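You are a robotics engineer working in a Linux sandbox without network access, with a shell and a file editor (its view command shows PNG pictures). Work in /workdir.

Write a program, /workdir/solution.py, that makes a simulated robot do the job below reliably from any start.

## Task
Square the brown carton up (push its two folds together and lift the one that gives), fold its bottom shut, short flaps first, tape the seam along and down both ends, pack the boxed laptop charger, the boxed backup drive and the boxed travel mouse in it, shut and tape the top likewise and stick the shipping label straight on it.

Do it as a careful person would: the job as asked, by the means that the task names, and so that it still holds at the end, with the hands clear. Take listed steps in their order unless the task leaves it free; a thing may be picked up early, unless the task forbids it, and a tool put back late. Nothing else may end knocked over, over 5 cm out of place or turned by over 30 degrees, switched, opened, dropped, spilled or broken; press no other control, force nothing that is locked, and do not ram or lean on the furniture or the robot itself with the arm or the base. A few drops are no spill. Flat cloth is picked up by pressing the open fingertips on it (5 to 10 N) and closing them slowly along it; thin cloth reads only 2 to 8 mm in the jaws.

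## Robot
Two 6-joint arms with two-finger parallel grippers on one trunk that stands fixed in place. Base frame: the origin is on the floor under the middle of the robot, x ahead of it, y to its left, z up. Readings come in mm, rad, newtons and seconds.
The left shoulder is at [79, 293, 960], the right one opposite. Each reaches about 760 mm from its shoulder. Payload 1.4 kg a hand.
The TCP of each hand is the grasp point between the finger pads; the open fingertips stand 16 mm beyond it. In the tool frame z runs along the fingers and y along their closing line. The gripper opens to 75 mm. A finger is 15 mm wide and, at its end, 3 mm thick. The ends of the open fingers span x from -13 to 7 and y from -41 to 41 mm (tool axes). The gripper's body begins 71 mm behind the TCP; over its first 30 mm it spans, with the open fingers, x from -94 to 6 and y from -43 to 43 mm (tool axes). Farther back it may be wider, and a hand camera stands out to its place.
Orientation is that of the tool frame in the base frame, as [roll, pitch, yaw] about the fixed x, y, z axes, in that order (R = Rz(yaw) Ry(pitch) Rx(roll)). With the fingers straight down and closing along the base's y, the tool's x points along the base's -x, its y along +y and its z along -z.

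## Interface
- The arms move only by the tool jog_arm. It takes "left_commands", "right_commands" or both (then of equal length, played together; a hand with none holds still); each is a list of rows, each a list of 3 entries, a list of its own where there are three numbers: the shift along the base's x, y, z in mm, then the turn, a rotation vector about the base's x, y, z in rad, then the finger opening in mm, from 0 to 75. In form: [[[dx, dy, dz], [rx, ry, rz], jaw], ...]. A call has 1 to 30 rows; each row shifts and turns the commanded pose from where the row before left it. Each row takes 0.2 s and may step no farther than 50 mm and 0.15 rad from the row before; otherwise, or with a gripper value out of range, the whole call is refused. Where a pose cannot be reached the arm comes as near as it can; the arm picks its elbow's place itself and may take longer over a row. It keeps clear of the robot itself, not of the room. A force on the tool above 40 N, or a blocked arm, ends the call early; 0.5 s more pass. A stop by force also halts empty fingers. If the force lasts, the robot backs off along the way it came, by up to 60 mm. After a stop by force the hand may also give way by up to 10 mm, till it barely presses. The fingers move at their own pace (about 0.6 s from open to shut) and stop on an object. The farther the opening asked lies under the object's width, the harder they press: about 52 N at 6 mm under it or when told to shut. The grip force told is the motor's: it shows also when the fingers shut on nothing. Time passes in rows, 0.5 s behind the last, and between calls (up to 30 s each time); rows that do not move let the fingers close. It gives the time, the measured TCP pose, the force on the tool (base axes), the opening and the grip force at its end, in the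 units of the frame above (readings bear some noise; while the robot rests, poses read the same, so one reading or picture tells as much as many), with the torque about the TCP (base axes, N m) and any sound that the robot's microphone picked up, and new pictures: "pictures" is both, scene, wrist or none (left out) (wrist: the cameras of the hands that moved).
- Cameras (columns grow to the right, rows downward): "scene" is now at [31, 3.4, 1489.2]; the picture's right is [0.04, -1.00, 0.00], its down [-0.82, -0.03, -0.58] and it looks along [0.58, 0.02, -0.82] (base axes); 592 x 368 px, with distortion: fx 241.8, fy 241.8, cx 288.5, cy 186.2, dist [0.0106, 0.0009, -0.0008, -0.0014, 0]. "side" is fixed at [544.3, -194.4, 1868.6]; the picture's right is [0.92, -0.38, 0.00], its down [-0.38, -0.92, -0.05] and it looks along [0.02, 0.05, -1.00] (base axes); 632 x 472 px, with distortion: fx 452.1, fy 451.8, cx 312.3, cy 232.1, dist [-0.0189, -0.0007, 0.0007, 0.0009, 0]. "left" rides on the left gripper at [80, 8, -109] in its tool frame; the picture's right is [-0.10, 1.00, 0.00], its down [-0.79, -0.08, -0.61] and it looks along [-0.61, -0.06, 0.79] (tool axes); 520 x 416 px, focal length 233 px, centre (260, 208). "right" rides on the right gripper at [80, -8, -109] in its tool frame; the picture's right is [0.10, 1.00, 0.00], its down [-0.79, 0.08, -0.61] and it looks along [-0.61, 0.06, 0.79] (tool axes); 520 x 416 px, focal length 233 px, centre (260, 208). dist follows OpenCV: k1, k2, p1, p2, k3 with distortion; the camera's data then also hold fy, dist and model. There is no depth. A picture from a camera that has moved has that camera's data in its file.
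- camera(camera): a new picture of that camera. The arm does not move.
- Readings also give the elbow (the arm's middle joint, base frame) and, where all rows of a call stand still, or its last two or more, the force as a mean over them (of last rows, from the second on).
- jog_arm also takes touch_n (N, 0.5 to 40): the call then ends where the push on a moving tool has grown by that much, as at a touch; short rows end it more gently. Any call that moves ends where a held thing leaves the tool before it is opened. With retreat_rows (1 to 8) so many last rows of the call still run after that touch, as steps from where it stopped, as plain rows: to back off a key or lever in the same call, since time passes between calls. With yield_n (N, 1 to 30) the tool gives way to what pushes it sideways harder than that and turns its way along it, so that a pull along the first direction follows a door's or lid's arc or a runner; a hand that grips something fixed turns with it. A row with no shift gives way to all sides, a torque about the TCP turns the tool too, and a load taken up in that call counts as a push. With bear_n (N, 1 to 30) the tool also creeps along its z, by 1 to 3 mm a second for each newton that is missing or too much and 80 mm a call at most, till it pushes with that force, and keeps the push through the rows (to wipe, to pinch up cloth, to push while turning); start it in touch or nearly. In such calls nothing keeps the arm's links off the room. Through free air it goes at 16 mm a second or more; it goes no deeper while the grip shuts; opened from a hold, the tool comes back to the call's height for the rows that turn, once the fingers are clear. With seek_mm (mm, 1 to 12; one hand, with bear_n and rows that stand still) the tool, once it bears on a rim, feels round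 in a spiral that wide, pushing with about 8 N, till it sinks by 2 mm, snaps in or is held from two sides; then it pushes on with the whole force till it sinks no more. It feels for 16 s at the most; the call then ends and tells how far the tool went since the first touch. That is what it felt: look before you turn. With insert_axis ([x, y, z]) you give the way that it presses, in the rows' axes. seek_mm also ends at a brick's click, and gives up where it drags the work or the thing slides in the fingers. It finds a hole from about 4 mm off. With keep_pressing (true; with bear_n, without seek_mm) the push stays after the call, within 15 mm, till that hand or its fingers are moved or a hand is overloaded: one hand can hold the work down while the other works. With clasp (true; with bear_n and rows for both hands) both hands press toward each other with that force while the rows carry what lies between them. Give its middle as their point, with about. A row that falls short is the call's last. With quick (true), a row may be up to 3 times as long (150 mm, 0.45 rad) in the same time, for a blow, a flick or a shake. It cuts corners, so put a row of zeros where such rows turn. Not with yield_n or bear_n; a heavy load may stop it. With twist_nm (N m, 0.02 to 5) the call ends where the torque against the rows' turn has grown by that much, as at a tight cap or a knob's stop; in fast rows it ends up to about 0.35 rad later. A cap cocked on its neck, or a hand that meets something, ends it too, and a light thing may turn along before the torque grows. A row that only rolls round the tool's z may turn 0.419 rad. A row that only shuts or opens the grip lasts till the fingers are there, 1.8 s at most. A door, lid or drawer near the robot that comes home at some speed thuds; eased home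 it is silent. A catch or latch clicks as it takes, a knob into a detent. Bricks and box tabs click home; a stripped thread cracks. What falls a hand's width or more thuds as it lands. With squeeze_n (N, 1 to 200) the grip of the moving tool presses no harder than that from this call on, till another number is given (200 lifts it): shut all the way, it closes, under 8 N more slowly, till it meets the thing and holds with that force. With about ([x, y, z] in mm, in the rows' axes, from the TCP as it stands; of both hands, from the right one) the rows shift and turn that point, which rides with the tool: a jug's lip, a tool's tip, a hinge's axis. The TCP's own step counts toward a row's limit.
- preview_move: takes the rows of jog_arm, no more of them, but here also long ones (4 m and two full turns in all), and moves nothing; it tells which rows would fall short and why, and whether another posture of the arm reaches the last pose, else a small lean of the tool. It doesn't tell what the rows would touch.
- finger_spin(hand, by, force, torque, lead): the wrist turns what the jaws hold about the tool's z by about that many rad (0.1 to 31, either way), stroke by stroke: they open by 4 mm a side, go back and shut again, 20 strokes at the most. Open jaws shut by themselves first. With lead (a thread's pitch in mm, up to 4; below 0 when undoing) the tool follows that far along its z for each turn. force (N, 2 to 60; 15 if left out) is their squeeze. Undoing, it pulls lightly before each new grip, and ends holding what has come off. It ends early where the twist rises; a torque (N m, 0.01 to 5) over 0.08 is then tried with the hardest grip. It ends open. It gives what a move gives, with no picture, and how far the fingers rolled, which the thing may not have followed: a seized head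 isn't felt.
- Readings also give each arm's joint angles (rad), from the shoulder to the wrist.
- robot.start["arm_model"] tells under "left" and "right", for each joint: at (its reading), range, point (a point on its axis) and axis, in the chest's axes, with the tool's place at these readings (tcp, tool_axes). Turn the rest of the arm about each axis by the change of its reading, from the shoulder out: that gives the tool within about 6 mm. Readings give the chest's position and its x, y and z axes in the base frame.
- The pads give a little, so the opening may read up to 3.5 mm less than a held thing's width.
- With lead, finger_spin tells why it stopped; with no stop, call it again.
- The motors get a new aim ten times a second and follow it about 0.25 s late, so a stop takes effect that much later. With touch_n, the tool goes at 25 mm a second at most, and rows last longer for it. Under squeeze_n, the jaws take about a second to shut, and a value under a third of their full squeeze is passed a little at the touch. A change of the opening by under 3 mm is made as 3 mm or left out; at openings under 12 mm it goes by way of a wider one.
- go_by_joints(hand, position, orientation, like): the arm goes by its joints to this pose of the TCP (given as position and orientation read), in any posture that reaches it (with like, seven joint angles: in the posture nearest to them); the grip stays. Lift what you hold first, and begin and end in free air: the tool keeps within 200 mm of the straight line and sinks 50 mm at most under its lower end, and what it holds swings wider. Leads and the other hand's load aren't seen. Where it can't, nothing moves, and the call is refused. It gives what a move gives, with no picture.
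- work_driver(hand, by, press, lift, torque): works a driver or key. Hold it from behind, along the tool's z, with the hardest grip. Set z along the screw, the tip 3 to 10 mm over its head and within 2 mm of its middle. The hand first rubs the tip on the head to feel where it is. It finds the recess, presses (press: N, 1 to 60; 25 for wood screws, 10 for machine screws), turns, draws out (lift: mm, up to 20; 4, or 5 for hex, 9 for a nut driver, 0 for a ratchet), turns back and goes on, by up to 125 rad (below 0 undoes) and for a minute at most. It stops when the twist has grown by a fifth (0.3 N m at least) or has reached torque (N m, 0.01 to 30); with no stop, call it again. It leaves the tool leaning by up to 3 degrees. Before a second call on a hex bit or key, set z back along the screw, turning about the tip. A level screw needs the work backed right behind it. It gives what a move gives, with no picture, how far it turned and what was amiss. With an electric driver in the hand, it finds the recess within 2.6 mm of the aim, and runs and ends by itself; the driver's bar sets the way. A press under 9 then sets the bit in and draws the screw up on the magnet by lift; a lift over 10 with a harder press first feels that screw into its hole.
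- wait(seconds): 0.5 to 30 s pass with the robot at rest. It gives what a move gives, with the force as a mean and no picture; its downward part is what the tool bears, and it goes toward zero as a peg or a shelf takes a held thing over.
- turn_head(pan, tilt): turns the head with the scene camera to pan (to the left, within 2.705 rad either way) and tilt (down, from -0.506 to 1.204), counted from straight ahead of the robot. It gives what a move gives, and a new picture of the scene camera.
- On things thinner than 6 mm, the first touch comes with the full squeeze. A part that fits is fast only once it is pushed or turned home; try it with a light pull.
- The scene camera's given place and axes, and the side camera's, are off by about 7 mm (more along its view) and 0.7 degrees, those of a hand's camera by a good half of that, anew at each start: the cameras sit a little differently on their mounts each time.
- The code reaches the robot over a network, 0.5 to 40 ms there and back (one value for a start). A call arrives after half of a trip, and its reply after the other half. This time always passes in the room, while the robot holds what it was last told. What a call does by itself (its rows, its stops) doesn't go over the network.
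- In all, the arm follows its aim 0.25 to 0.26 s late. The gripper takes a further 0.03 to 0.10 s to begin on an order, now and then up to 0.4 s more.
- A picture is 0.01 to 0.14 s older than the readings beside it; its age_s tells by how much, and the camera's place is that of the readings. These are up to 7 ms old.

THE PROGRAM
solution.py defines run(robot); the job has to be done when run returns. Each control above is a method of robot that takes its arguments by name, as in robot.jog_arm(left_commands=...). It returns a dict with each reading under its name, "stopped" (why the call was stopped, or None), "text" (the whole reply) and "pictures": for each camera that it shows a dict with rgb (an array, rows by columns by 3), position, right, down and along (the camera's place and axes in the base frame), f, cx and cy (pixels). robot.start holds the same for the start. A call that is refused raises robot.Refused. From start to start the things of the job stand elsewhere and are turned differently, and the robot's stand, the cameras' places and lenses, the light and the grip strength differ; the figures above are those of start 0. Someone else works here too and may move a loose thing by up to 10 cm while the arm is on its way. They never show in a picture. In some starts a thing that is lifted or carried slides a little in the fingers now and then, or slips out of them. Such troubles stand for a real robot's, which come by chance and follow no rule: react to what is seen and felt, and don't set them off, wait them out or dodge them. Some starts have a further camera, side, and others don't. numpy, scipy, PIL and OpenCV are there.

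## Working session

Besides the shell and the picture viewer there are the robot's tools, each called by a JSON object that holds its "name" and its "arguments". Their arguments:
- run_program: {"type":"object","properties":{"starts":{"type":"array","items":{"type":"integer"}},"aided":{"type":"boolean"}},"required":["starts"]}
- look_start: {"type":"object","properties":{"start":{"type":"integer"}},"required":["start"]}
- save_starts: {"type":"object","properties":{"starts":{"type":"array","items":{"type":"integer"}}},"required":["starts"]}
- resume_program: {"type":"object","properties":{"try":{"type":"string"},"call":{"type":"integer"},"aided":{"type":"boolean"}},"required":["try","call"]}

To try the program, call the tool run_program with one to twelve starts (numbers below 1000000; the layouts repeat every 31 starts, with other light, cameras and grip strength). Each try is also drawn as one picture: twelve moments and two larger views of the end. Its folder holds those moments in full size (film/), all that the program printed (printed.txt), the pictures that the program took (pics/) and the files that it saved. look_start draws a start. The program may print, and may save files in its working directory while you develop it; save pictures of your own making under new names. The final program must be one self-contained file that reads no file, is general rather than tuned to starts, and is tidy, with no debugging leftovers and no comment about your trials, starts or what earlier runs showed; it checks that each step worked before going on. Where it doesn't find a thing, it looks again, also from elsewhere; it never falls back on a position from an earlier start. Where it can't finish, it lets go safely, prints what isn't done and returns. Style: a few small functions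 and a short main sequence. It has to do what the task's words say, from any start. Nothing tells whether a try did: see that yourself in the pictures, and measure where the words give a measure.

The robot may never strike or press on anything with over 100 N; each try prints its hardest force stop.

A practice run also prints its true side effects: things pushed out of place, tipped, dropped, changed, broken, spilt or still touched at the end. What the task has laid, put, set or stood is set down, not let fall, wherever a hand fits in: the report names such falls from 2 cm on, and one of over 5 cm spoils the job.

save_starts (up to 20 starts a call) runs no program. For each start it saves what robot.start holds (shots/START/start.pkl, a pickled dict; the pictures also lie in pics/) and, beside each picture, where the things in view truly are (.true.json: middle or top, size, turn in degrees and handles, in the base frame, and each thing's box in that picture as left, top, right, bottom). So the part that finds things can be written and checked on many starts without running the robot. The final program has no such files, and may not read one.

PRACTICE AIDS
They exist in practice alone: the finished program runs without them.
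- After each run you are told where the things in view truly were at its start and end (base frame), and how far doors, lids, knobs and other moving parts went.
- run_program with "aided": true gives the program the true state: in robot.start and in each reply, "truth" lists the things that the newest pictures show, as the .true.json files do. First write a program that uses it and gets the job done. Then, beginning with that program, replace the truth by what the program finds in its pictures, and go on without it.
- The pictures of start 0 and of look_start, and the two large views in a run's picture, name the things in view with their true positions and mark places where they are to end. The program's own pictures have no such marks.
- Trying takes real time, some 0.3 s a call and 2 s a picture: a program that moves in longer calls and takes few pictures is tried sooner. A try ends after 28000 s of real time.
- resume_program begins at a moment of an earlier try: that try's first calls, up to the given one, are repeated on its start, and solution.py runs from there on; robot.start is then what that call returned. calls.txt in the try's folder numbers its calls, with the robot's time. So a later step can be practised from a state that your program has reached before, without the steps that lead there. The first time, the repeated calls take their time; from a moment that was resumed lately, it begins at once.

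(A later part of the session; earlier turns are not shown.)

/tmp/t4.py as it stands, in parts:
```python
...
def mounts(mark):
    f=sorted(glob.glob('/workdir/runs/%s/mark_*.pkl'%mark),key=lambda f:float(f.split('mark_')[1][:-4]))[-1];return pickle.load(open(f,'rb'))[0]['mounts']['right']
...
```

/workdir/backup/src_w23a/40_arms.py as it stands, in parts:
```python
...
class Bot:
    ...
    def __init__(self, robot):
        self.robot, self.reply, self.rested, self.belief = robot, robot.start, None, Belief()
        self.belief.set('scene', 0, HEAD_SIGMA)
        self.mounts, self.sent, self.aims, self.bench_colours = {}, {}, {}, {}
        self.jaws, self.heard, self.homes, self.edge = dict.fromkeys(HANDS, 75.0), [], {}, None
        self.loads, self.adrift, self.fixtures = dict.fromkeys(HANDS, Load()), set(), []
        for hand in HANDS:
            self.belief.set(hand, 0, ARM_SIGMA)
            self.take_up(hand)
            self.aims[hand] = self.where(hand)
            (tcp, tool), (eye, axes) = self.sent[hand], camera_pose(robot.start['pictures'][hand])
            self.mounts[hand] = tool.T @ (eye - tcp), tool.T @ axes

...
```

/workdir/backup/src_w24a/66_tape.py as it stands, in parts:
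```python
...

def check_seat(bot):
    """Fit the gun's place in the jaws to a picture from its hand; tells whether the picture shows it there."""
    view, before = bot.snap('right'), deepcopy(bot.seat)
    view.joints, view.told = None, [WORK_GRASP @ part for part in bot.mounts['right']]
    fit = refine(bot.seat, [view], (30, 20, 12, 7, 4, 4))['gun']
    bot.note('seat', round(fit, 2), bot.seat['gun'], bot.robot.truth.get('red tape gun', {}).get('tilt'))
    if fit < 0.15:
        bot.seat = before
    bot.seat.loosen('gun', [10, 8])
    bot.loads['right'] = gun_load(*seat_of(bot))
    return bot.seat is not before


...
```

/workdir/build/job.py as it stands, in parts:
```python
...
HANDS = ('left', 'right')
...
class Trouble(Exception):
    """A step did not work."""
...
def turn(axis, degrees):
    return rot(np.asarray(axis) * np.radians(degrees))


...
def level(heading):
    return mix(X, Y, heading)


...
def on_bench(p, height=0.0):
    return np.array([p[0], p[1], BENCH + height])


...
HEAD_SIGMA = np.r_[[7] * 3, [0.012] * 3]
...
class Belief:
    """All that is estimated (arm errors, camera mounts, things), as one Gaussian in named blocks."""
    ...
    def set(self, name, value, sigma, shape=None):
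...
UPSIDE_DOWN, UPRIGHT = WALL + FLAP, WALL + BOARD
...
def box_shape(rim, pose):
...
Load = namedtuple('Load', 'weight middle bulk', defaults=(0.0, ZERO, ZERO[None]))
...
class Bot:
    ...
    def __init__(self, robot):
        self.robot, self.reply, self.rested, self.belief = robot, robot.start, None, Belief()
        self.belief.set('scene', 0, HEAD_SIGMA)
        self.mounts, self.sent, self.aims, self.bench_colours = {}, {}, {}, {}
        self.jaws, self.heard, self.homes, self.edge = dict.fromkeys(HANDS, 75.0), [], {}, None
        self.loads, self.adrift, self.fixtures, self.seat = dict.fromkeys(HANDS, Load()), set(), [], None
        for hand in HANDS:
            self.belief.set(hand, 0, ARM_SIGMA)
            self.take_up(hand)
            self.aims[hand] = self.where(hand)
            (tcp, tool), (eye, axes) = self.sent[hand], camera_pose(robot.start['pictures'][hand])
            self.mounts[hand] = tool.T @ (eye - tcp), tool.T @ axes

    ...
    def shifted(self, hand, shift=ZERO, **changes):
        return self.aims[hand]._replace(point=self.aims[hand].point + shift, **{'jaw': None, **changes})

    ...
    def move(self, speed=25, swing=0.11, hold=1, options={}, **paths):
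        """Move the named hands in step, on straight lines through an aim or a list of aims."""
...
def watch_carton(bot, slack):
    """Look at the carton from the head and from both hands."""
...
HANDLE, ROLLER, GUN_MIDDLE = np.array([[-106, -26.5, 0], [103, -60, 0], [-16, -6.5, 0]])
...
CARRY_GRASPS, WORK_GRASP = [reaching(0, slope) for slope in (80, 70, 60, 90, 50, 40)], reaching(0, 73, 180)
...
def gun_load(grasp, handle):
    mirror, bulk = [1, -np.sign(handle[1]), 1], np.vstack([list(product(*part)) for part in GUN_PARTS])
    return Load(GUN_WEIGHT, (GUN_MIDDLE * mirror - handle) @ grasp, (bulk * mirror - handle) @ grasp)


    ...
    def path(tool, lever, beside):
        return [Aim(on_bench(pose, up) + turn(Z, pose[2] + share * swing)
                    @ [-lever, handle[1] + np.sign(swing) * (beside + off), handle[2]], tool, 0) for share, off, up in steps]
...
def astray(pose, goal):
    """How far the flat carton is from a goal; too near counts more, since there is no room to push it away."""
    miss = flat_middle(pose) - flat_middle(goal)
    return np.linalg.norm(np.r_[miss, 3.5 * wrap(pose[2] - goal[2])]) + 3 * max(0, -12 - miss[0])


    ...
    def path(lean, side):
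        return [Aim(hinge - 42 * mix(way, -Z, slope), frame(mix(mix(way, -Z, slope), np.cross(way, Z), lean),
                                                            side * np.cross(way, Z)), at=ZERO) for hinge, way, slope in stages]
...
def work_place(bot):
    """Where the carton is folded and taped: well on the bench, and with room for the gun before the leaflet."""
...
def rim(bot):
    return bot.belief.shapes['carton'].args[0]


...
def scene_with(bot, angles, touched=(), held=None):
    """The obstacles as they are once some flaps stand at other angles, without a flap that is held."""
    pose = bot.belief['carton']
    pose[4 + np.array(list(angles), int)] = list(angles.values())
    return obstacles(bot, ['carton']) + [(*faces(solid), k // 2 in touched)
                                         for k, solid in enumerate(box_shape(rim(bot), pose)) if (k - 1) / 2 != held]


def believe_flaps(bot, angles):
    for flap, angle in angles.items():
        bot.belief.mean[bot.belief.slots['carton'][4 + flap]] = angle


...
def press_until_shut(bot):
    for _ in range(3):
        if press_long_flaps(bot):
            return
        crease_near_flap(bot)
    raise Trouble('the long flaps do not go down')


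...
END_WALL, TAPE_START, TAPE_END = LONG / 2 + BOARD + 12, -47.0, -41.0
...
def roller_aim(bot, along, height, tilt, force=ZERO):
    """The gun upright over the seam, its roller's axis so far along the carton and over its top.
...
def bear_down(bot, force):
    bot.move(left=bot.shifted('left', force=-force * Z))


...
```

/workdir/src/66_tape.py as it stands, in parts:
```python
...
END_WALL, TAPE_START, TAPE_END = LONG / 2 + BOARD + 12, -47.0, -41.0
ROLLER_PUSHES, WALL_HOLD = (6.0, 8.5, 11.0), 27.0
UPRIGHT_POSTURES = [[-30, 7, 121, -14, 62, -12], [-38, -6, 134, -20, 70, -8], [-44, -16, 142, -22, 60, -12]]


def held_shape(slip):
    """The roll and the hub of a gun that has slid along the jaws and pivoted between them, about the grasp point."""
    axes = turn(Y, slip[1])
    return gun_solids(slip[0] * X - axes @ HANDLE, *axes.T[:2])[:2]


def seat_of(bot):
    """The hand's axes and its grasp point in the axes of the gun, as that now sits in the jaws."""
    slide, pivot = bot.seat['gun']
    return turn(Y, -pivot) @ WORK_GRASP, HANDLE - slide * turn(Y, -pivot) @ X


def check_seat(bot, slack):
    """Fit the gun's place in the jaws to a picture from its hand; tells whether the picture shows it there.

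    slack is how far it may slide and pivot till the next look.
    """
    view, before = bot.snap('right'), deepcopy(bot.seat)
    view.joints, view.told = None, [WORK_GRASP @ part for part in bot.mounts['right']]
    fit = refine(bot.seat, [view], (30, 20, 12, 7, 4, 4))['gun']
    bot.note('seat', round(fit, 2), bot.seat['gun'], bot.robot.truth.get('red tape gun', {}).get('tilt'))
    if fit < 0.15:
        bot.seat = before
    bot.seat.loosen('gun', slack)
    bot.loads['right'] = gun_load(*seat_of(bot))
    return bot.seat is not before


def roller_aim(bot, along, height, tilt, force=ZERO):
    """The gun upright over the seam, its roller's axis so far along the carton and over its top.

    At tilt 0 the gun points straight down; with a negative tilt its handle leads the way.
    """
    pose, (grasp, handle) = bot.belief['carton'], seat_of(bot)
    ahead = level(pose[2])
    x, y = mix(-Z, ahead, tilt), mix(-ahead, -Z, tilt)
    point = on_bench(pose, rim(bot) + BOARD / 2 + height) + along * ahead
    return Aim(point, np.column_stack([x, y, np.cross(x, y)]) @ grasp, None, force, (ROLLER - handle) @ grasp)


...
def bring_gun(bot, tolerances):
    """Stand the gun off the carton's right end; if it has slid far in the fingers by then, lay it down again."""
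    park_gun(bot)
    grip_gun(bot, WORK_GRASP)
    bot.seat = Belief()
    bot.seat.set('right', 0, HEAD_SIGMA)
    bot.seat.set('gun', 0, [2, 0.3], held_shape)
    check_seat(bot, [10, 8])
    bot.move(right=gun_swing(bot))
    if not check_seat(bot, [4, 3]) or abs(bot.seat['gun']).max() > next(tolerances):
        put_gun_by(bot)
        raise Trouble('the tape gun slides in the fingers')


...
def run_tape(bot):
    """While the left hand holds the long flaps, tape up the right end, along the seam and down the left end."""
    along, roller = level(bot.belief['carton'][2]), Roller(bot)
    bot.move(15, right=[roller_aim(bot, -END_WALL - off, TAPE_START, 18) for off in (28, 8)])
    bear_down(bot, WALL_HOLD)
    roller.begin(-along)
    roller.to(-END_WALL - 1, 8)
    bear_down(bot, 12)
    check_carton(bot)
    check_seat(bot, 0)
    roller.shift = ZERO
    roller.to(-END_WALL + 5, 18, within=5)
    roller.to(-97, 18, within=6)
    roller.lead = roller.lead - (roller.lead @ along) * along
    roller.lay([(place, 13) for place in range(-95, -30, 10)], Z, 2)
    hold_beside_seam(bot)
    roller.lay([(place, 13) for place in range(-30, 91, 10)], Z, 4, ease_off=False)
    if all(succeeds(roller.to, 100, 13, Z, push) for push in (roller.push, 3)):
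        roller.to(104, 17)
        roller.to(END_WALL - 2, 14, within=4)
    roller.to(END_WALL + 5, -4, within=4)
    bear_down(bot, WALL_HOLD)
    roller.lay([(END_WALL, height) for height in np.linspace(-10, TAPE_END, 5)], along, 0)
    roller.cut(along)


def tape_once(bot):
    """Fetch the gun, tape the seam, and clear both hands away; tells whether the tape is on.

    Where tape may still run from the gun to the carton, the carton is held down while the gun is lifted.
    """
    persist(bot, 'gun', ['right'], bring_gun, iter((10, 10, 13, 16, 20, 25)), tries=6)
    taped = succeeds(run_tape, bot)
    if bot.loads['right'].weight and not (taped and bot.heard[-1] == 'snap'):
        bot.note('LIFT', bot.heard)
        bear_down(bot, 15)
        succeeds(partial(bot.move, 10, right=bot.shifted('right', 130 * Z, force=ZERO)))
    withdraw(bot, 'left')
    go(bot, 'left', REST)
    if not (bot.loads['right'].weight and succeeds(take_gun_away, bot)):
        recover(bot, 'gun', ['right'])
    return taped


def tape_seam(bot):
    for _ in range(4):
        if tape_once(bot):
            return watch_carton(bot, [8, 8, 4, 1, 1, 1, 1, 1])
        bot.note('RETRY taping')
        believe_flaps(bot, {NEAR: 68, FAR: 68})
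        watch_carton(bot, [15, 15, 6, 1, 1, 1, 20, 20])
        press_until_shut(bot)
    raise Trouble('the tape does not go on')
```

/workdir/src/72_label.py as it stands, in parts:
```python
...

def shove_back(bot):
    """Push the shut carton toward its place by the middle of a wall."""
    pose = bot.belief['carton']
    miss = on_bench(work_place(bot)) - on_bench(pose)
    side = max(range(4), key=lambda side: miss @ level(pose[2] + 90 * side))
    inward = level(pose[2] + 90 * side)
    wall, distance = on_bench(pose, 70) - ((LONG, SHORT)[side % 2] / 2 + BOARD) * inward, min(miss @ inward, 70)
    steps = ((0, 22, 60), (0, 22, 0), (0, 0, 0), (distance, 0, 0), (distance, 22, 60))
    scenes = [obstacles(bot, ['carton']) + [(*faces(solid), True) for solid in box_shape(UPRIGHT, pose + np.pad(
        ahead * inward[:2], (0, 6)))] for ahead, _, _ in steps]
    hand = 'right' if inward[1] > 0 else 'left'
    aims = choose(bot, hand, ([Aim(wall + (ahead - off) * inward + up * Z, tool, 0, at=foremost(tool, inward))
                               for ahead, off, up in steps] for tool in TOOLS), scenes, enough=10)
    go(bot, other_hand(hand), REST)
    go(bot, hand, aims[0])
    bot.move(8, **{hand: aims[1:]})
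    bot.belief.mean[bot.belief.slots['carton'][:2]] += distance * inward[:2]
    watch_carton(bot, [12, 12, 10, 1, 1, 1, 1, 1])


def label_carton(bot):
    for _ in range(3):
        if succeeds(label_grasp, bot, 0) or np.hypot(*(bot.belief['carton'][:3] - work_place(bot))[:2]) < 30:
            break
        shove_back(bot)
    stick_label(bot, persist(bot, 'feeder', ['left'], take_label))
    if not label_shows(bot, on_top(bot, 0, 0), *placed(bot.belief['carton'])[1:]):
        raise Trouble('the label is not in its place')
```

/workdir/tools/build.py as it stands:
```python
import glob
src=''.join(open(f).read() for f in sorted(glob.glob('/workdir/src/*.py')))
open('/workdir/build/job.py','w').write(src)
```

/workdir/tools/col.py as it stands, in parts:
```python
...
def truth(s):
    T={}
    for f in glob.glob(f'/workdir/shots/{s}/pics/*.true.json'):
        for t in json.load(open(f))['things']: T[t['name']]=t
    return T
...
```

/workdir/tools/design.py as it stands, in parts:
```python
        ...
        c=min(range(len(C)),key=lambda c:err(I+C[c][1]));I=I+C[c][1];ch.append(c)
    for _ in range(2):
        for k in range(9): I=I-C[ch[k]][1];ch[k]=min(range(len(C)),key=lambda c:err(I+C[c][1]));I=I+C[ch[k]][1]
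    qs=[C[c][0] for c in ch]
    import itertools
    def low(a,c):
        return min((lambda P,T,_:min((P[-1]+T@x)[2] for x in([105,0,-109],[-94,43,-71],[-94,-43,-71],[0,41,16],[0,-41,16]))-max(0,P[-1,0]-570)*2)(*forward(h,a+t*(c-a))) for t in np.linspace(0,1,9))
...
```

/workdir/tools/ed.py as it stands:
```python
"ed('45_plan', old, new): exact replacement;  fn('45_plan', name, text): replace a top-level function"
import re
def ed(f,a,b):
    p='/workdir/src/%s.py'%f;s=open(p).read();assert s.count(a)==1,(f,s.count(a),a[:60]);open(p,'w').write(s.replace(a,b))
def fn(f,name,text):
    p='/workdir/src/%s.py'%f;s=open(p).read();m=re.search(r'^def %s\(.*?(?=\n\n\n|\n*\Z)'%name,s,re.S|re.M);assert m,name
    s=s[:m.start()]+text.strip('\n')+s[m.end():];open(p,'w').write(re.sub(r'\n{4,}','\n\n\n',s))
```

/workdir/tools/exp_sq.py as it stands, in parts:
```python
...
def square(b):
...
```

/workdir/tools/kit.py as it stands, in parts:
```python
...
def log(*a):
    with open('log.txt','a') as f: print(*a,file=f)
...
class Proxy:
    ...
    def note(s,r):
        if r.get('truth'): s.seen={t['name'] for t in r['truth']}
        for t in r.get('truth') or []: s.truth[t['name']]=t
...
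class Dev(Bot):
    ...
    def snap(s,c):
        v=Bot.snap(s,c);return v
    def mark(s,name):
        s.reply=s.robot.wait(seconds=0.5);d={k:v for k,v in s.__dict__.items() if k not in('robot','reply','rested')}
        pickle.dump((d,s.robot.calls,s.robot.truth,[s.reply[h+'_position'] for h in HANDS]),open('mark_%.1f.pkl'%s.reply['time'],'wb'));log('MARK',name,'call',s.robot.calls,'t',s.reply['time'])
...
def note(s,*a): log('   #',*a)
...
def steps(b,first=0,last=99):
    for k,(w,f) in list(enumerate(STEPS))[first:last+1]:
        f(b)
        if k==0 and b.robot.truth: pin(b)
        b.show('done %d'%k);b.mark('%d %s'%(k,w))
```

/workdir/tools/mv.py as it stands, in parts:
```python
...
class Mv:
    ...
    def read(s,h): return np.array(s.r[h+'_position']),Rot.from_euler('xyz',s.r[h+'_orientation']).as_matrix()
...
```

```bash
cd /workdir && grep -n "seat\|held_shape" src/*.py tools/kit.py | grep -v "^src/66" ; grep -n "def work_place" -A6 src/*.py; python3 - <<'EOF'
import sys
sys.path.insert(0,'tools')
from ed import *
s=open('src/66_tape.py').read()
a=s.index('def held_shape'); b=s.index('def roller_aim')
s=s[:a]+'''def seat_of(bot):
    """The hand's axes and its grasp point in the axes of the gun, as that now sits in the jaws."""
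    slide, pivot = bot.seat
    return turn(Y, -pivot) @ WORK_GRASP, HANDLE - slide * turn(Y, -pivot) @ X


def gun_edges(bot):
    """From a new picture: a function that gives the direction of the edges at points about the grasp, in the gun's axes."""
    view = bot.snap('right')
    view.eye, view.axes = (WORK_GRASP @ part for part in bot.mounts['right'])
    down, right = np.gradient(np.log(view.rgb + 10), axis=(0, 1))
    field = np.dstack([(right ** 2 - down ** 2).sum(2), (2 * right * down).sum(2)])
    return partial(view.sample, field / (np.linalg.norm(field, axis=2, keepdims=True) + 0.01))


def check_seat(bot):
    """Find how far the gun has slid and pivoted in the jaws since it was taken; tells whether its roll is found again."""
    edges, slides, pivots = gun_edges(bot), np.arange(-20, 20.1, 0.25), np.arange(-20, 20.1, 0.5)
    scores = np.array([(edges(ROLL_FACE @ turn(Y, pivot).T + np.outer(slides, X)[:, None]) * bot.roll_edges).sum((1, 2))
                       for pivot in pivots]) / np.square(bot.roll_edges).sum()
    row, column = np.unravel_index(scores.argmax(), scores.shape)
    bot.note('seat', round(scores.max(), 2), np.r_[slides[column], pivots[row]], bot.robot.truth.get('red tape gun', {}).get('tilt'))
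    if scores.max() > 0.4:
        bot.seat = slides[column], pivots[row]
        bot.loads['right'] = gun_load(*seat_of(bot))
    return scores.max() > 0.4


'''+s[b:]
open('src/66_tape.py','w').write(s)
ed('66_tape','ROLLER_PUSHES, WALL_HOLD = (6.0, 8.5, 11.0), 27.0\n','''ROLLER_PUSHES, WALL_HOLD = (6.0, 8.5), 27.0
ROLL_FACE = np.array([radius * level(angle) + 25.5 * Z for radius in np.arange(34, 58, 0.8) for angle in range(120, 271, 5)]) - HANDLE
''')
ed('66_tape','''    bot.seat = Belief()
    bot.seat.set('right', 0, HEAD_SIGMA)
    bot.seat.set('gun', 0, [2, 0.3], held_shape)
    check_seat(bot, [10, 8])
''','''    bot.seat, bot.roll_edges = (0, 0), gun_edges(bot)(ROLL_FACE[None])
''')
ed('66_tape',"if not check_seat(bot, [4, 3]) or abs(bot.seat['gun']).max() > next(tolerances):","if not check_seat(bot) or np.abs(bot.seat).max() > next(tolerances):")
ed('66_tape',"check_seat(bot, 0)","check_seat(bot)")
ed('66_tape',"iter((10, 10, 13, 16, 20, 25))","iter((10, 10, 12, 14, 17, 20))")
ed('66_tape','''        press_until_shut(bot)
    raise''','''        for _ in range(2):
            if astray(bot) > 20:
                shove_back(bot)
        press_until_shut(bot)
    raise''')
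ed('40_arms',"self.loads, self.adrift, self.fixtures, self.seat = dict.fromkeys(HANDS, Load()), set(), [], None","self.loads, self.adrift, self.fixtures = dict.fromkeys(HANDS, Load()), set(), []\n        self.seat, self.roll_edges = (0, 0), None")
s=open('src/72_label.py').read()
a=s.index('def shove_back'); b=s.index('def label_carton')
sh=s[a:b]
open('src/72_label.py','w').write((s[:a]+s[b:]).replace("np.hypot(*(bot.belief['carton'][:3] - work_place(bot))[:2]) < 30","astray(bot) < 30"))
sh=sh.replace('Push the shut carton','Push the carton').replace('on_bench(pose, 70)','on_bench(pose, rim(bot) - 25)').replace('box_shape(UPRIGHT,','box_shape(rim(bot),')
sh='''def astray(bot):
    return np.hypot(*(bot.belief['carton'][:3] - work_place(bot))[:2])


'''+sh
ed('66_tape','def tape_once(bot):',sh+'def tape_once(bot):')
EOF
python3 tools/build.py; grep -n "def shove_back" -A22 src/66_tape.py; sed -n 1,175p tools/kit.py
```

```text
src/40_arms.py:40:        self.loads, self.adrift, self.fixtures, self.seat = dict.fromkeys(HANDS, Load()), set(), [], None
tools/kit.py:76:        if who in('pin_down','check_seat'): pass
src/62_square.py:147:def work_place(bot):
src/62_square.py-148-    """Where the carton is folded and taped: well on the bench, and with room for the gun before the leaflet."""
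src/62_square.py-149-    place = inboard(bot, np.array([462, -170, 132]), 120)
src/62_square.py-150-    gun = on_bench(place, 55) - 255 * level(place[2]) + np.outer((-30, 30), level(place[2] + 90))
src/62_square.py-151-    while clearance(gun, bot.fixtures) < 8:
src/62_square.py-152-        place, gun = place - 5 * bot.edge[0], gun - 5 * bot.edge[0]
src/62_square.py-153-    return place
217:def shove_back(bot):
218-    """Push the carton toward its place by the middle of a wall."""
219-    pose = bot.belief['carton']
220-    miss = on_bench(work_place(bot)) - on_bench(pose)
221-    side = max(range(4), key=lambda side: miss @ level(pose[2] + 90 * side))
222-    inward = level(pose[2] + 90 * side)
223-    wall, distance = on_bench(pose, rim(bot) - 25) - ((LONG, SHORT)[side % 2] / 2 + BOARD) * inward, min(miss @ inward, 70)
224-    steps = ((0, 22, 60), (0, 22, 0), (0, 0, 0), (distance, 0, 0), (distance, 22, 60))
225-    scenes = [obstacles(bot, ['carton']) + [(*faces(solid), True) for solid in box_shape(rim(bot), pose + np.pad(
226-        ahead * inward[:2], (0, 6)))] for ahead, _, _ in steps]
227-    hand = 'right' if inward[1] > 0 else 'left'
228-    aims = choose(bot, hand, ([Aim(wall + (ahead - off) * inward + up * Z, tool, 0, at=foremost(tool, inward))
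229-                               for ahead, off, up in steps] for tool in TOOLS), scenes, enough=10)
230-    go(bot, other_hand(hand), REST)
231-    go(bot, hand, aims[0])
232-    bot.move(8, **{hand: aims[1:]})
233-    bot.belief.mean[bot.belief.slots['carton'][:2]] += distance * inward[:2]
234-    watch_carton(bot, [12, 12, 10, 1, 1, 1, 1, 1])
235-
236-
237-def tape_once(bot):
238-    """Fetch the gun, tape the seam, and clear both hands away; tells whether the tape is on.
239-
"dev harness: logging, truth, checkpoints"
import sys,os,glob,pickle,time,traceback
sys.path[:0]=['/workdir/build']
import job
from job import *
np.set_printoptions(precision=1,suppress=True,linewidth=200)
def log(*a):
    with open('log.txt','a') as f: print(*a,file=f)
I=lambda v:np.round(v).astype(int)
class Proxy:
    def __init__(s,robot): s.r=robot;s.start=robot.start;s.Refused=robot.Refused;s.said=set();s.calls=0;s.truth={};s.seen=set();s.note(robot.start)
    def note(s,r):
        if r.get('truth'): s.seen={t['name'] for t in r['truth']}
        for t in r.get('truth') or []: s.truth[t['name']]=t
    def __getattr__(s,n):
        def f(**k):
            r=getattr(s.r,n)(**k);s.calls+=1;s.note(r)
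            for l in r.get('text','').split('\n'):
                if any(w in l.lower() for w in('sound','heard','microphone')) and l.strip()!='heard: rip': log('   ~',l[:150])
                elif n=='jog_arm' and not re.match(r'(time|left_|right_|chest|head pan|heard|$)',l) and l[:40] not in s.said: s.said.add(l[:40]);log('   ?',l[:500])
            return r
        return f
class Dev(Bot):
    heard=[];rested=None;gauge=0
    def play(s,stages,hold,**k):
        steps=stages[0]
        try: Bot.play(s,stages,hold,**k)
        except Trouble as e: log('  TROUBLE',str(e)[:100],[l[:400] for l in s.reply['text'].split('\n') if 'reach' in l],[I(s.where(h).point) for h in steps]);raise
        fr=[f for f in traceback.extract_stack() if f.name not in('play','move','travel','grip')][-1]
        for h in steps if fr.name not in('to','roll_over') else ():
            a=s.aims[h];w=s.where(h,a.at);q,m=inverse(h,tcp_of(a),a.tool)
            log('%s:%d'%(fr.name[:9],fr.lineno),'%.0f'%s.reply['time'],h[0],I(w.point),'e',I(w.point-a.point),I(np.degrees(rotvec(w.tool@a.tool.T))),'F',I(s.force(h)),'g%.0f'%s.gap(h),'!!%d'%m if m<3 else '')
    def miss(s):
        T=s.robot.truth;w=[T.get('brown carton '+n) for n in('left wall','right wall')]
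        if None in w or not w[0]['name'] in s.robot.seen or not w[1]['name'] in s.robot.seen: return ''
        a,c=[np.array(x['centre']) for x in w];p=s.belief['carton'];e=p[:2]+s.gauge-(a+c)[:2]/2
        return 'ERR along %.1f across %.1f yaw %.1f'%(e@level(p[2])[:2],e@level(p[2]-90)[:2],wrap(p[2]-heading_of(a-c),180))
    def errs(s): return errs(s.belief,{k:v for k,v in s.robot.truth.items()})
    def snap(s,c):
        v=Bot.snap(s,c);return v
    def mark(s,name):
        s.reply=s.robot.wait(seconds=0.5);d={k:v for k,v in s.__dict__.items() if k not in('robot','reply','rested')}
        pickle.dump((d,s.robot.calls,s.robot.truth,[s.reply[h+'_position'] for h in HANDS]),open('mark_%.1f.pkl'%s.reply['time'],'wb'));log('MARK',name,'call',s.robot.calls,'t',s.reply['time'])
    def show(s,tag='',cam='side'):
        r=s.robot.camera(camera=cam if cam in s.robot.start['pictures'] or s.has_side else 'scene');T=s.robot.truth;t=T.get('brown carton')
        if t: log('   >',tag,I(t['centre']),'yaw',t['yaw'],'tilt',t.get('tilt'),'old'*('brown carton' not in s.robot.seen),' '.join('%s=%s'%(''.join(w[0] for w in n.split()[2:]),t['now']) for n,t in sorted(T.items()) if 'now' in t and n in s.robot.seen and 'back wall' not in n and 'right wall' not in n and abs(t['now'])>1.5),[n for n in s.robot.seen if 'tape' in n and n!='red tape gun'] or '')
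def fix(b): b.__dict__.setdefault('fixtures',[(*faces(leaflet_space(b.belief,b.edge[0])),False)])
BORROW=[]
def begin(robot):
    p=Proxy(robot);st=robot.start
    if st['time']>0:
        found=[]
        for f in sorted(glob.glob('/workdir/runs/*/mark_*.pkl'))[::-1]:
            dt=abs(float(f.split('mark_')[1][:-4])-st['time'])
            if dt<.35:
                d,n,T,pos=pickle.load(open(f,'rb'));found.append((dt+max(np.abs(np.array(x)-st[h+'_position']).max() for h,x in zip(HANDS,pos)),len(found),f,d,n,T))
        if found and min(found)[0]<3:
            e,_,f,d,n,T=min(found)
            if e>.4:log('state mismatch',e,f)
            b=Dev.__new__(Dev);b.__dict__.update(d);b.loads={h:Load(*l) for h,l in b.loads.items()};b.__dict__.setdefault('homes',{});b.__dict__.setdefault('adrift',set());b.robot=p;b.reply=st;fix(b);p.calls=n;p.truth={**T,**p.truth};return b
        if BORROW:
            d,n,T,pos=pickle.load(open(sorted(glob.glob('/workdir/runs/%s/mark_*.pkl'%BORROW[0]),key=lambda f:float(f.split('mark_')[1][:-4]))[BORROW[1]],'rb'))
            b=Dev.__new__(Dev);b.__dict__.update(d);b.loads={h:Load() for h in HANDS};b.robot=p;b.reply=st;fix(b);p.calls=BORROW[2];p.truth={**T,**p.truth}
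            for h in HANDS: b.take_up(h);b.aims[h]=b.where(h);b.jaws[h]=b.gap(h)
            return b
        raise SystemExit('NO STATE %s %s %s'%(st['time'],st['left_position'],st['right_position']))
    b=Dev(p);b.has_side='side' in st['pictures'];return b
def describe(tool):
    heading, slope = heading_of(tool[:, 2]), np.degrees(np.arcsin(-tool[2, 2]))
    return round(heading), round(slope), round(heading_of((reaching(heading, slope).T @ tool)[:, 0]))
job.describe=describe;BOT=[];_refine=job.refine
def logged_refine(belief,views,reaches,names=None,rough=False):
    r=_refine(belief,views,reaches,names,rough)
    if BOT and not rough:
        f=sys._getframe(1);n=f.f_locals.get('name','carton');who=f.f_code.co_name;who=f.f_back.f_code.co_name if who=='refit' else who
        if who in('pin_down','check_seat'): pass
        elif who=='survey': log('   # fits',{k:round(float(v),2) for k,v in r.items()})
        else: log('   # fit',who,n,'%.2f'%r[n],belief[n],BOT[0].miss() if n=='carton' and len(belief[n])==8 else '')
    return r
job.refine=logged_refine
def note(s,*a): log('   #',*a)
Dev.note=note
def truths(T):
    o={}
    for n,k in(('charger','boxed laptop charger'),('drive','boxed backup drive'),('mouse','boxed travel mouse'),('feeder','shipping label'),('carton','brown carton')):
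        if k in T:o[n]=np.r_[T[k]['centre'][:2],T[k]['yaw']]
    if 'red tape gun' in T:t=T['red tape gun'];o['gun']=np.r_[(t['centre']+38.5*level(t['yaw'])+9.5*level(t['yaw']+90))[:2],t['yaw']]
    return o
def errs(belief,T):
    s=''
    for n,t in truths(T).items():
        if n in belief.slots:
            e=belief[n][:3]-t;e[2]=wrap(e[2],360 if n in('gun','feeder') else 180);s+=' %s %s'%(n[:2],e)
    return s
def pin(b):
    "shift the belief's gauge onto the truth (dev only)"
    T=truths(b.robot.truth);d=np.mean([T[n][:2]-b.belief[n][:2] for n in ITEMS],0);B=b.belief
    b.gauge=d;log('pinned',d)

def guard(f):
    def run(robot):
        b=begin(robot);BOT[:]=[b]
        try: f(b)
        except Exception as e:
            fr=traceback.extract_tb(e.__traceback__);log('FAILED',repr(e)[:150],[(x.name,x.lineno) for x in fr[2:8]]);b.show()
    return run
class DryRobot:
    "kinematic stand-in: goes exactly where it is told"
    Refused=RuntimeError
    def __init__(s,b): s.b=b;s.truth={};s.seen=set();s.calls=0;s.t=0;s.start=dict(pictures={})
    def reply(s,**k):
        r=dict(time=s.t,stopped=None,text='')
        for h in HANDS:
            p,R=s.b.sent[h];r.update({h+'_position':p,h+'_orientation':Rotation.from_matrix(R).as_euler('xyz'),h+'_joint angles':np.insert(inverse(h,p,R)[0],2,0),h+'_finger_gap':max(s.b.jaws[h],s.gap),h+'_contact_force':ZERO})
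        return r
    gap=2.5
    def jog_arm(s,**k): s.t+=.5+.2*len(k.get('left_commands',k.get('right_commands')));return s.reply()
    wait=reply
    def go_by_joints(s,**k): return s.reply()
def dry(run,name=-1):
    "state of a checkpoint with a kinematic robot; pictures are skipped"
    f=sorted(glob.glob('/workdir/runs/%s*/mark_*.pkl'%run),key=lambda f:float(f.split('mark_')[1][:-4]))[name];d,n,T,pos=pickle.load(open(f,'rb'))
    b=Dev.__new__(Dev);b.__dict__.update(d);b.loads={h:Load(*l) for h,l in b.loads.items()};b.adrift=set();fix(b);b.robot=DryRobot(b);b.robot.truth=T;b.reply=b.robot.reply();b.show=b.mark=lambda *a:None;b.snap=lambda c:None;b.miss=lambda:''
    BOT[:]=[];job.refine=lambda bel,v,r,names=None,rough=False:dict.fromkeys(bel.shapes,.6);job.stands=lambda *a:False;b.follow=lambda h,aims:(b.move(10,**{h:aims}),ZERO)[1]
    os.chdir('/tmp');open('log.txt','w');return b
def why(hand,aim,jaw,walls,other=None):
    c,room=job.balls(hand,aim,jaw);R=job.RADII;o=[(2*room,'room%s'%I(np.degrees(inverse(hand,tcp_of(aim),aim.tool)[0])))]
    nm=lambda i:str(I(job.HAND_BALLS[i,:3])) if i<len(job.HAND_BALLS) else 'arm%d'%(i-len(job.HAND_BALLS))
    for k,(n,off,t) in enumerate(walls+job.FURNITURE):
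        g=(c@n.T-off).max(1)-R;g=(g+2)/job.FROM_TIP if t else g;o.append((g.min(),'%s~w%d%s'%(nm(g.argmin()),k-len(walls),'t'*int(t))))
    if other is not None:
        G=cdist(c,other[0])-job.BERTHS-job.BERTHS[:,None];i,j=np.unravel_index(G.argmin(),G.shape);o.append((G.min(),nm(i)+'~other'+nm(j)))
    return min(o)
def explain(limit=8):
    "make choose print what binds"
    old=job.choose
    def choose(bot,hand,plans,scenes,beside=(None,),enough=25,needed=0,spare=0):
        p=old(bot,hand,plans,scenes,beside,enough,-99,spare);mate=other_hand(hand);jaw=bot.jaws[hand];r=[]
        for k,(a,w,o) in enumerate(zip(p,cycle(scenes),cycle(beside))):
            jaw=jaw if a.jaw is None else a.jaw;e=why(hand,a,jaw,w,o and job.balls(mate,o,bot.jaws[mate] if o.jaw is None else o.jaw))
            if e[0]<limit:r.append('%d:%.0f %s'%(k,*e))
        print('  ',traceback.extract_stack()[-2].name,hand,describe(p[-1].tool),r);return p
    job.choose=choose

def steps(b,first=0,last=99):
    for k,(w,f) in list(enumerate(STEPS))[first:last+1]:
        f(b)
        if k==0 and b.robot.truth: pin(b)
        b.show('done %d'%k);b.mark('%d %s'%(k,w))
```

```bash
cd /workdir && echo "job.held_shape=lambda s:None" >> tools/kit.py && tools/sol <<'EOF'
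real=job.run_tape
def once(bot):
    job.run_tape=real
    along=level(bot.belief['carton'][2])
    bot.move(15, right=[roller_aim(bot, -END_WALL - off, TAPE_START+10, 18) for off in (28, 8)])
    bear_down(bot,6)
    bot.move(5,right=roller_aim(bot,-END_WALL+65,TAPE_START+10,18),left=bot.shifted('left',60*along))
    raise Trouble('test')
job.run_tape=once
steps(b,5,6)
EOF
```

```text
(no output)
```

{"name": "resume_program", "arguments": {"try": "165_start75", "call": 316, "aided": true}}

```text
start 75: the program ran to its end; ended at 894 s after 213 calls; force stops 0; side effects: none; picture: runs/166_start75/film.png
truly, at the start (base frame, mm): boxed laptop charger middle [324.0, 47.0, 757.0], turned -87.0 degrees; brown carton inside top [420.0, -121.0, 818.0], turned -131.0 degrees; boxed backup drive middle [408.0, 85.0, 752.0], turned -102.0 degrees; boxed travel mouse middle [334.0, 256.0, 758.0], turned -113.0 degrees; shipping label middle [535.0, 115.0, 815.0], turned -72.0 degrees; brown carton back bottom flap middle [288.0, -204.0, 751.0], turned to 0.0 degrees (shut 90.0, open 0.0); brown carton front bottom flap middle [387.0, -92.0, 742.0], turned to 0.0 degrees (shut 90.0, open 0.0); brown carton right bottom flap middle [271.0, -230.0, 744.0], turned to -0.0 degrees (shut 90.0, open 0.0); brown carton left bottom flap middle [410.0, -72.0, 748.0], turned to 0.0 degrees (shut 90.0, open 0.0); brown carton back wall middle [351.0, -260.0, 751.0], turned to 178.0 degrees (shut 90.0, open 0.0); brown carton left wall middle [470.0, -125.0, 748.0], turned to 2.0 degrees (shut 90.0, open 0.0); brown carton back top flap middle [414.0, -315.0, 751.0], turned to 0.0 degrees (shut 90.0, open 0.0); label feeder middle [560.0, 123.0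, 777.0], turned -72.0 degrees; brown carton front top flap middle [513.0, -203.0, 742.0], turned to 0.0 degrees (shut 90.0, open 0.0); brown carton left top flap middle [530.0, -177.0, 748.0], turned to 0.0 degrees (shut 90.0, open 0.0)
truly, at the end (base frame, mm): brown carton middle [515.0, -122.0, 787.0], turned -48.0 degrees; boxed laptop charger middle [324.0, 47.0, 757.0], turned -87.0 degrees; brown carton inside top [457.0, -173.0, 748.0], turned -48.0 degrees; boxed backup drive middle [408.0, 85.0, 752.0], turned -102.0 degrees; boxed travel mouse middle [334.0, 256.0, 758.0], turned -113.0 degrees; shipping label middle [535.0, 115.0, 815.0], turned -72.0 degrees; brown carton left top flap middle [386.0, -94.0, 867.0], turned to 0.3 degrees (shut 90.0, open 0.0); brown carton back top flap middle [401.0, -224.0, 871.0], turned to 1.1 degrees (shut 90.0, open 0.0); brown carton front top flap middle [518.0, -119.0, 871.0], turned to -6.7 degrees (shut 90.0, open 0.0); brown carton right top flap middle [529.0, -253.0, 867.0], turned to 0.0 degrees (shut 90.0, open 0.0); brown carton left wall middle [386.0, -94.0, 787.0], turned to 89.9 degrees (shut 90.0, open 0.0); brown carton back wall middle [400.0, -224.0, 787.0], turned to 90.1 degrees (shut 90.0, open 0.0); brown carton left bottom flap middle [412.0, -122.0, 746.0], turned to 89.9 degrees (shut 90.0, open 0.0); brown carton right wall middle [528.0, -253.0, 787.0], turned to 89.9 degrees (shut 90.0, open 0.0); brown carton back bottom flap middle [429.0, -199.0, 742.0], turned to 90.2 degrees (shut 90.0, open 0.0); brown carton front bottom flap middle [486.0, -147.0, 742.0], turned to 90.2 degrees (shut 90.0, open 0.0)
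truly, parts that move: brown carton back bottom flap turns from 90 (shut) to 0 (open) degrees: 0 at the start, -23.4 to 90.3 on the way, 90.2 at the end; brown carton front bottom flap turns from 90 (shut) to 0 (open) degrees: 0 at the start, -8.4 to 90.3 on the way, 90.2 at the end; brown carton right bottom flap turns from 90 (shut) to 0 (open) degrees: -0 at the start, -0.1 to 91.4 on the way, 89.9 at the end; brown carton left bottom flap turns from 90 (shut) to 0 (open) degrees: 0 at the start, 0 to 90.9 on the way, 89.9 at the end; brown carton back wall turns from 90 (shut) to 0 (open) degrees: 178 at the start, 45 to 178 on the way, 90.1 at the end; brown carton left wall turns from 90 (shut) to 0 (open) degrees: 2 at the start, 2 to 135 on the way, 89.9 at the end; brown carton back top flap turns from 90 (shut) to 0 (open) degrees: 0 at the start, -0.2 to 2.5 on the way, 1.1 at the end; brown carton front top flap turns from 90 (shut) to 0 (open) degrees: 0 at the start, -23.8 to 5 on the way, -6.7 at the end
```

```bash
cd /workdir; grep -E "seat|RETRY|heard|FAILED|LIFT|shove|watch|TROUBLE|pressed|MARK" runs/166_start75/log.txt | sed -E 's/ +/ /g; s/\[ /[/g' | cut -c1-170
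```

```text
 # seat 0.99 [0. 1.] 92
 # LIFT []
 # RETRY taping
 # fit watch_carton carton 0.53 [471.1 -179.8 130.2 0.2 88.2 89.4 51.4 52.2] ERR along -0.7 across -0.2 yaw -0.1
 # pressed [4.8 -5.1 5. ]
 # seat 1.03 [0. 0.5] 93
 # heard ['rip', 'rip']
 # seat 0.96 [0.2 -0.5] 92
 # heard ['rip', 'rip', 'rip', 'rip']
 # heard ['rip', 'rip', 'rip', 'rip', 'rip', 'rip', 'rip']
 # heard ['rip']
 ~ heard: snap
 # fit watch_carton carton 0.48 [472.6 -179.3 130.4 -0.5 79.1 82.3 90. 90.2] ERR along -0.7 across 0.4 yaw 0.2
MARK 5 tape the bottom call 468 t 790.2
 # fit watch_carton carton 0.41 [462.5 -170.6 131. ] 
 # fit watch_carton carton 0.07 [462.4 -234.6 101.2] 
MARK lying call 507 t 852.1
 # fit watch_carton carton 0.45 [454. -172.6 131.6 0.6 -0.3 1.2 2.2 -6.9] ERR along 0.2 across 0.4 yaw -0.1
MARK 6 turn the carton over call 529 t 894.4
```

```bash
cd /workdir && tools/seg 166_start75 "MARK 5" "MARK lying" 170 | tail -22; cat src/68_turn.py; tools/sol <<'EOF'
real=job.run_tape
def once(bot):
    job.run_tape=real
    raise Trouble('test')
job.run_tape=once
first=job.tape_once
def tape(bot):
    job.tape_once=first
    first(bot)
    believe_flaps(bot, {NEAR: 68, FAR: 68})
    watch_carton(bot, [15, 15, 6, 1, 1, 1, 20, 20])
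    wp=job.work_place;job.work_place=lambda b:np.array([417,-120,132])
    shove_back(bot)
    job.work_place=wp
    bot.mark('away')
    return False
job.tape_once=tape
steps(b,5,5)
EOF
```

```text
succeeds:35 821 l [386 -97 901] e [2 -1 2] [0 1 1] F [-5 6 0] g0 
succeeds:35 821 r [522 -256 907] e [-8 2 3] [-1 1 1] F [5 -7 1] g0 
 # clasp 9 [-2 -2 1] [7 -1 7] [0 -1 -1] [0 4 0]
succeeds:35 823 l [390 -90 883] e [2 2 0] [0 0 1] F [-6 7 1] g0 
succeeds:35 823 r [525 -250 890] e [-8 3 5] [-1 0 1] F [5 -6 2] g0 
 # clasp 10 [0 1 -2] [8 0 5] [0 -2 0] [0 4 -3]
 > [476 -156 907] yaw -50 tilt 173 bbf=90.2 fbf=90.2 lbf=89.9 lw=89.9 rbf=89.9 
succeeds:35 824 l [393 -90 870] e [3 -1 2] [0 0 1] F [-7 7 2] g0 
succeeds:35 824 r [530 -249 870] e [-6 1 4] [-1 0 1] F [5 -7 1] g0 
 # clasp 11 [-3 0 1] [5 0 2] [0 -2 -1] [0 4 -4]
 > [480 -157 897] yaw -50 tilt 179 bbf=90.2 fbf=90.2 lbf=89.9 lw=89.9 rbf=89.9 
go:957 829 l [378 -62 927] e [1 1 0] [0 -1 0] F [0 0 -2] g0 
go:958 833 l [442 301 1334] e [2 2 -4] [0 0 0] F [0 -1 -1] g0 
go:958 841 r [437 -301 1336] e [-2 -1 -2] [1 1 0] F [0 0 -1] g0 
 # ease left 25 (-59, 55, 0)
go:958 846 l [390 -46 1049] e [0 3 0] [0 0 1] F [-1 0 0] g75 
 # ease right 25 (43, 55, 0)
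go:958 849 r [361 -265 1056] e [2 1 7] [0 -1 -1] F [0 1 1] g75 
 # fit watch_carton carton 0.41 [462.5 -170.6 131. ] 
 # RELOCATE 0.41 [462. -170. 130.4] [495. -260. 90.4]
 # fit watch_carton carton 0.07 [462.4 -234.6 101.2] 
MARK lying call 507 t 852.1


# ---------------------------------------------------------------- turning the carton over

AXLE_HEIGHT, AXLE_OFF, CLASP = 100.0, 50.0, 12.0


def foremost(tool, direction):
    """The corner of the shut fingertips that leads in a direction."""
    return TIP + np.clip(tool.T @ direction * 5, -1, 1) * [10, 3, 0]


def roll_over(bot, place):
    """Lift the carton between two fingertips on its ends, so that it swings onto its far wall; tells whether it has."""
    pose, solids = bot.belief['carton'], bot.belief.solids('carton')
    along, around = level(pose[2]), obstacles(bot, ['carton'])
    axle, lying = on_bench(pose, AXLE_HEIGHT) + AXLE_OFF * level(pose[2] + 90), SHORT / 2 + BOARD + AXLE_OFF
    heights = AXLE_HEIGHT + np.array([0, 5, 12, 24, 36, 48, 58, 66, 70, 60, 45, lying - AXLE_HEIGHT])
    middles = [on_bench(axle + share * (on_bench(place) - axle), height) for share, height in zip(np.linspace(0, 1, 12), heights)]
    scenes = [around + [(normals @ spin.T, offsets - normals @ axle + normals @ spin.T @ middle, True)
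                        for normals, offsets in map(faces, solids)]
              for middle, angle in zip(middles, (0, 2, 6, 12, 20, 30, 45, 65, 80, 90, 90, 90)) for spin in [turn(along, angle)]]

    def pivots(hand):
        inward = -SIDE[hand] * along
        for tool in sorted((tool for tool in TOOLS if inward @ tool[:, 2] > 0.4), key=lambda tool: -inward @ tool[:, 2]):
            yield [Aim(middle - (LONG / 2 + BOARD + off) * inward, tool, 0, at=foremost(tool, inward))
                   for middle, off in zip(middles + middles[::11], [0] * 12 + [26] * 2)]
    paths = {hand: choose(bot, hand, pivots(hand), scenes + scenes[::11], enough=12)[:12] for hand in HANDS}
    leads = dict.fromkeys(HANDS, ZERO)

    def both(step, off=0, push=0):
        return {hand: aims[step]._replace(point=aims[step].point + leads[hand] + off * SIDE[hand] * along,
                                          force=-push * SIDE[hand] * along) for hand, aims in paths.items()}
    for hand, aim in both(0, 26).items():
        go(bot, hand, aim)
    for step, off, push in [(0, 16, 0), (0, 8, 0), (0, 0, 0), (0, 0, CLASP / 2)] + [(k, 0, CLASP) for k in range(12)]:
        succeeds(partial(bot.move, 6, **both(step, off, push)))
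        misses = {hand: bot.where(hand, aims[step].at).point - aims[step].point for hand, aims in paths.items()}
        leads = {hand: leads[hand] - 0.6 * (miss - (miss @ along) * along) for hand, miss in misses.items()}
        bot.note('clasp', step, *[np.round(np.array([along, np.cross(along, Z), Z]) @ v).astype(int) for v in (*misses.values(), *leads.values())])
        if step in (4, 6, 8, 10, 11): bot.show()  # DEV
        if push and (misses['right'] - misses['left']) @ along > 22:
            bot.note('RETRY slipped at', step)
            break
    bot.move(**both(step))
    bot.move(10, **both(step, 26))
    if step > 5:
        bot.belief.set('carton', [*middles[step][:2], pose[2]], [1, 1, 1], lying_shape)
    watch_carton(bot, np.pad([12, 12, 6], (0, len(bot.belief['carton']) - 3)))
    return step > 5


def lying_shape(pose):
    """The carton on its far wall, about the axle that it swung on; its top flaps point along v."""
    origin, u, v = placed(pose)
    half = (UPSIDE_DOWN + BOARD) / 2
    return [slab('card', origin + (AXLE_HEIGHT - half) * v, (LONG / 2 + BOARD) * u, half * v, (SHORT + 2 * BOARD) * Z)]


def turn_over(bot):
    """Turn the carton onto its taped bottom, in two quarter turns."""
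    place = work_place(bot)
    if not any(roll_over(bot, place) for _ in range(3)):
        raise Trouble('the carton slips from the fingertips')
    bot.mark('lying')
    origin, _, v = placed(bot.belief['carton'])
    tip_up(bot, origin + (AXLE_HEIGHT - FLAP) * v + (SHORT + 1.5 * BOARD) * Z, -v, place, UPRIGHT)
    watch_carton(bot, [15, 15, 8, 1, 5, 5, 5, 10])
```

{"name": "resume_program", "arguments": {"try": "165_start75", "call": 316, "aided": true}}

```text
start 75: the program ran to its end; ended at 869 s after 186 calls; force stops 0; side effects: none; picture: runs/167_start75/film.png
truly, at the start (base frame, mm): boxed laptop charger middle [324.0, 47.0, 757.0], turned -87.0 degrees; brown carton inside top [420.0, -121.0, 818.0], turned -131.0 degrees; boxed backup drive middle [408.0, 85.0, 752.0], turned -102.0 degrees; boxed travel mouse middle [334.0, 256.0, 758.0], turned -113.0 degrees; shipping label middle [535.0, 115.0, 815.0], turned -72.0 degrees; brown carton back bottom flap middle [288.0, -204.0, 751.0], turned to 0.0 degrees (shut 90.0, open 0.0); brown carton front bottom flap middle [387.0, -92.0, 742.0], turned to 0.0 degrees (shut 90.0, open 0.0); brown carton right bottom flap middle [271.0, -230.0, 744.0], turned to -0.0 degrees (shut 90.0, open 0.0); brown carton left bottom flap middle [410.0, -72.0, 748.0], turned to 0.0 degrees (shut 90.0, open 0.0); brown carton back wall middle [351.0, -260.0, 751.0], turned to 178.0 degrees (shut 90.0, open 0.0); brown carton left wall middle [470.0, -125.0, 748.0], turned to 2.0 degrees (shut 90.0, open 0.0); brown carton back top flap middle [414.0, -315.0, 751.0], turned to 0.0 degrees (shut 90.0, open 0.0); label feeder middle [560.0, 123.0, 777.0], turned -72.0 degrees; brown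 carton front top flap middle [513.0, -203.0, 742.0], turned to 0.0 degrees (shut 90.0, open 0.0); brown carton left top flap middle [530.0, -177.0, 748.0], turned to 0.0 degrees (shut 90.0, open 0.0)
truly, at the end (base frame, mm): brown carton middle [417.0, -216.0, 861.0], turned -44.0 degrees; boxed laptop charger middle [324.0, 47.0, 757.0], turned -87.0 degrees; brown carton inside top [471.0, -161.0, 901.0], turned -44.0 degrees; boxed backup drive middle [408.0, 85.0, 752.0], turned -102.0 degrees; boxed travel mouse middle [334.0, 256.0, 758.0], turned -113.0 degrees; shipping label middle [535.0, 115.0, 815.0], turned -72.0 degrees; brown carton left bottom flap middle [422.0, -113.0, 903.0], turned to 90.0 degrees (shut 90.0, open 0.0); brown carton front bottom flap middle [444.0, -189.0, 907.0], turned to 90.2 degrees (shut 90.0, open 0.0); brown carton left wall middle [395.0, -86.0, 861.0], turned to 90.0 degrees (shut 90.0, open 0.0); brown carton back bottom flap middle [498.0, -133.0, 907.0], turned to 90.3 degrees (shut 90.0, open 0.0); brown carton right bottom flap middle [520.0, -209.0, 903.0], turned to 90.0 degrees (shut 90.0, open 0.0); brown carton back wall middle [525.0, -106.0, 861.0], turned to 90.0 degrees (shut 90.0, open 0.0); brown carton right wall middle [548.0, -236.0, 861.0], turned to 90.0 degrees (shut 90.0, open 0.0); brown carton left top flap middle [395.0, -87.0, 782.0], turned to 0.6 degrees (shut 90.0, open 0.0); brown carton front top flap middle [418.0, -216.0, 778.0], turned to 0.6 degrees (shut 90.0, open 0.0); brown carton right top flap middle [547.0, -236.0, 782.0], turned to 0.0 degrees (shut 90.0, open 0.0)
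truly, parts that move: brown carton back bottom flap turns from 90 (shut) to 0 (open) degrees: 0 at the start, 0 to 90.3 on the way, 90.3 at the end; brown carton front bottom flap turns from 90 (shut) to 0 (open) degrees: 0 at the start, 0 to 90.3 on the way, 90.2 at the end; brown carton right bottom flap turns from 90 (shut) to 0 (open) degrees: -0 at the start, -0 to 90 on the way, 90 at the end; brown carton left bottom flap turns from 90 (shut) to 0 (open) degrees: 0 at the start, 0 to 90 on the way, 90 at the end; brown carton back wall turns from 90 (shut) to 0 (open) degrees: 178 at the start, 90 to 178 on the way, 90 at the end; brown carton left wall turns from 90 (shut) to 0 (open) degrees: 2 at the start, 2 to 90 on the way, 90 at the end; brown carton back top flap turns from 90 (shut) to 0 (open) degrees: 0 at the start, 0 to 0.7 on the way, 0.7 at the end; brown carton front top flap turns from 90 (shut) to 0 (open) degrees: 0 at the start, 0 to 1.4 on the way, 0.6 at the end
```

```bash
cd /workdir && grep -E "seat|RETRY|heard|FAILED|LIFT|shove|watch|TROUBLE|pressed|MARK|ease" runs/167_start75/log.txt | sed -E 's/ +/ /g; s/\[ /[/g' | cut -c1-170
```

```text
 # seat 1.01 [0. 1.] 92
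 # LIFT []
 # ease left 25 (-59, 55, 0)
 # ease right 25 (42, 55, 0)
 # fit watch_carton carton 0.45 [415.8 -110.7 136.3 3.7 87.4 88.7 98.3 51.1] ERR along -7.9 across 0.4 yaw 0.9
 # ease left 10 (-80, 60, -150)
shove_bac:2155 632 l [329 -24 939] e [3 2 -3] [0 0 0] F [0 0 -1] g0 
 # ease left 25 (-74, 55, 0)
 # ease right 25 (52, 55, 0)
 # fit watch_carton carton 0.48 [420. -115.4 135.2 0.1 84.3 86.5 95.6 49.4] ERR along -1.5 across 0.3 yaw -0.2
MARK away call 366 t 650.3
 # RETRY taping
 # ease left 25 (-74, 55, 0)
 # ease right 25 (52, 55, 0)
 # fit watch_carton carton 0.50 [419.1 -115.5 135.7 0.1 82.9 83.5 92.9 49.1] ERR along -0.9 across -0.5 yaw 0.4
 # ease left 10 (-100, 60, 60)
shove_bac:2155 682 l [377 -73 935] e [2 -1 -7] [1 0 0] F [0 0 -1] g0 
 # ease left 25 (-59, 55, 0)
 # ease right 25 (43, 55, 0)
 # fit watch_carton carton 0.49 [467.1 -163. 135.7 0.5 80.1 81.3 93. 49.7] ERR along -1.6 across -0.4 yaw 0.1
 # ease left 9 (-44, 50, 0)
 # pressed [-2.9 0.3 3.9]
 # seat 1.02 [0. 1.] 93
 # heard ['rip', 'rip', 'rip']
 # seat 0.98 [0.2 -0.5] 92
 # heard ['rip', 'rip', 'rip', 'rip']
 # ease left 14 (-85, 30, -90)
 # heard ['rip', 'rip', 'rip', 'rip', 'rip', 'rip']
 # heard ['rip']
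 ~ heard: snap
 # ease left 25 (-59, 55, 0)
 # ease right 25 (44, 55, 0)
 # fit watch_carton carton 0.47 [469. -161.6 135.7 -0.4 79. 77.7 90.8 91. ] ERR along -1.2 across -0.3 yaw 0.1
MARK 5 tape the bottom call 502 t 869.4
```

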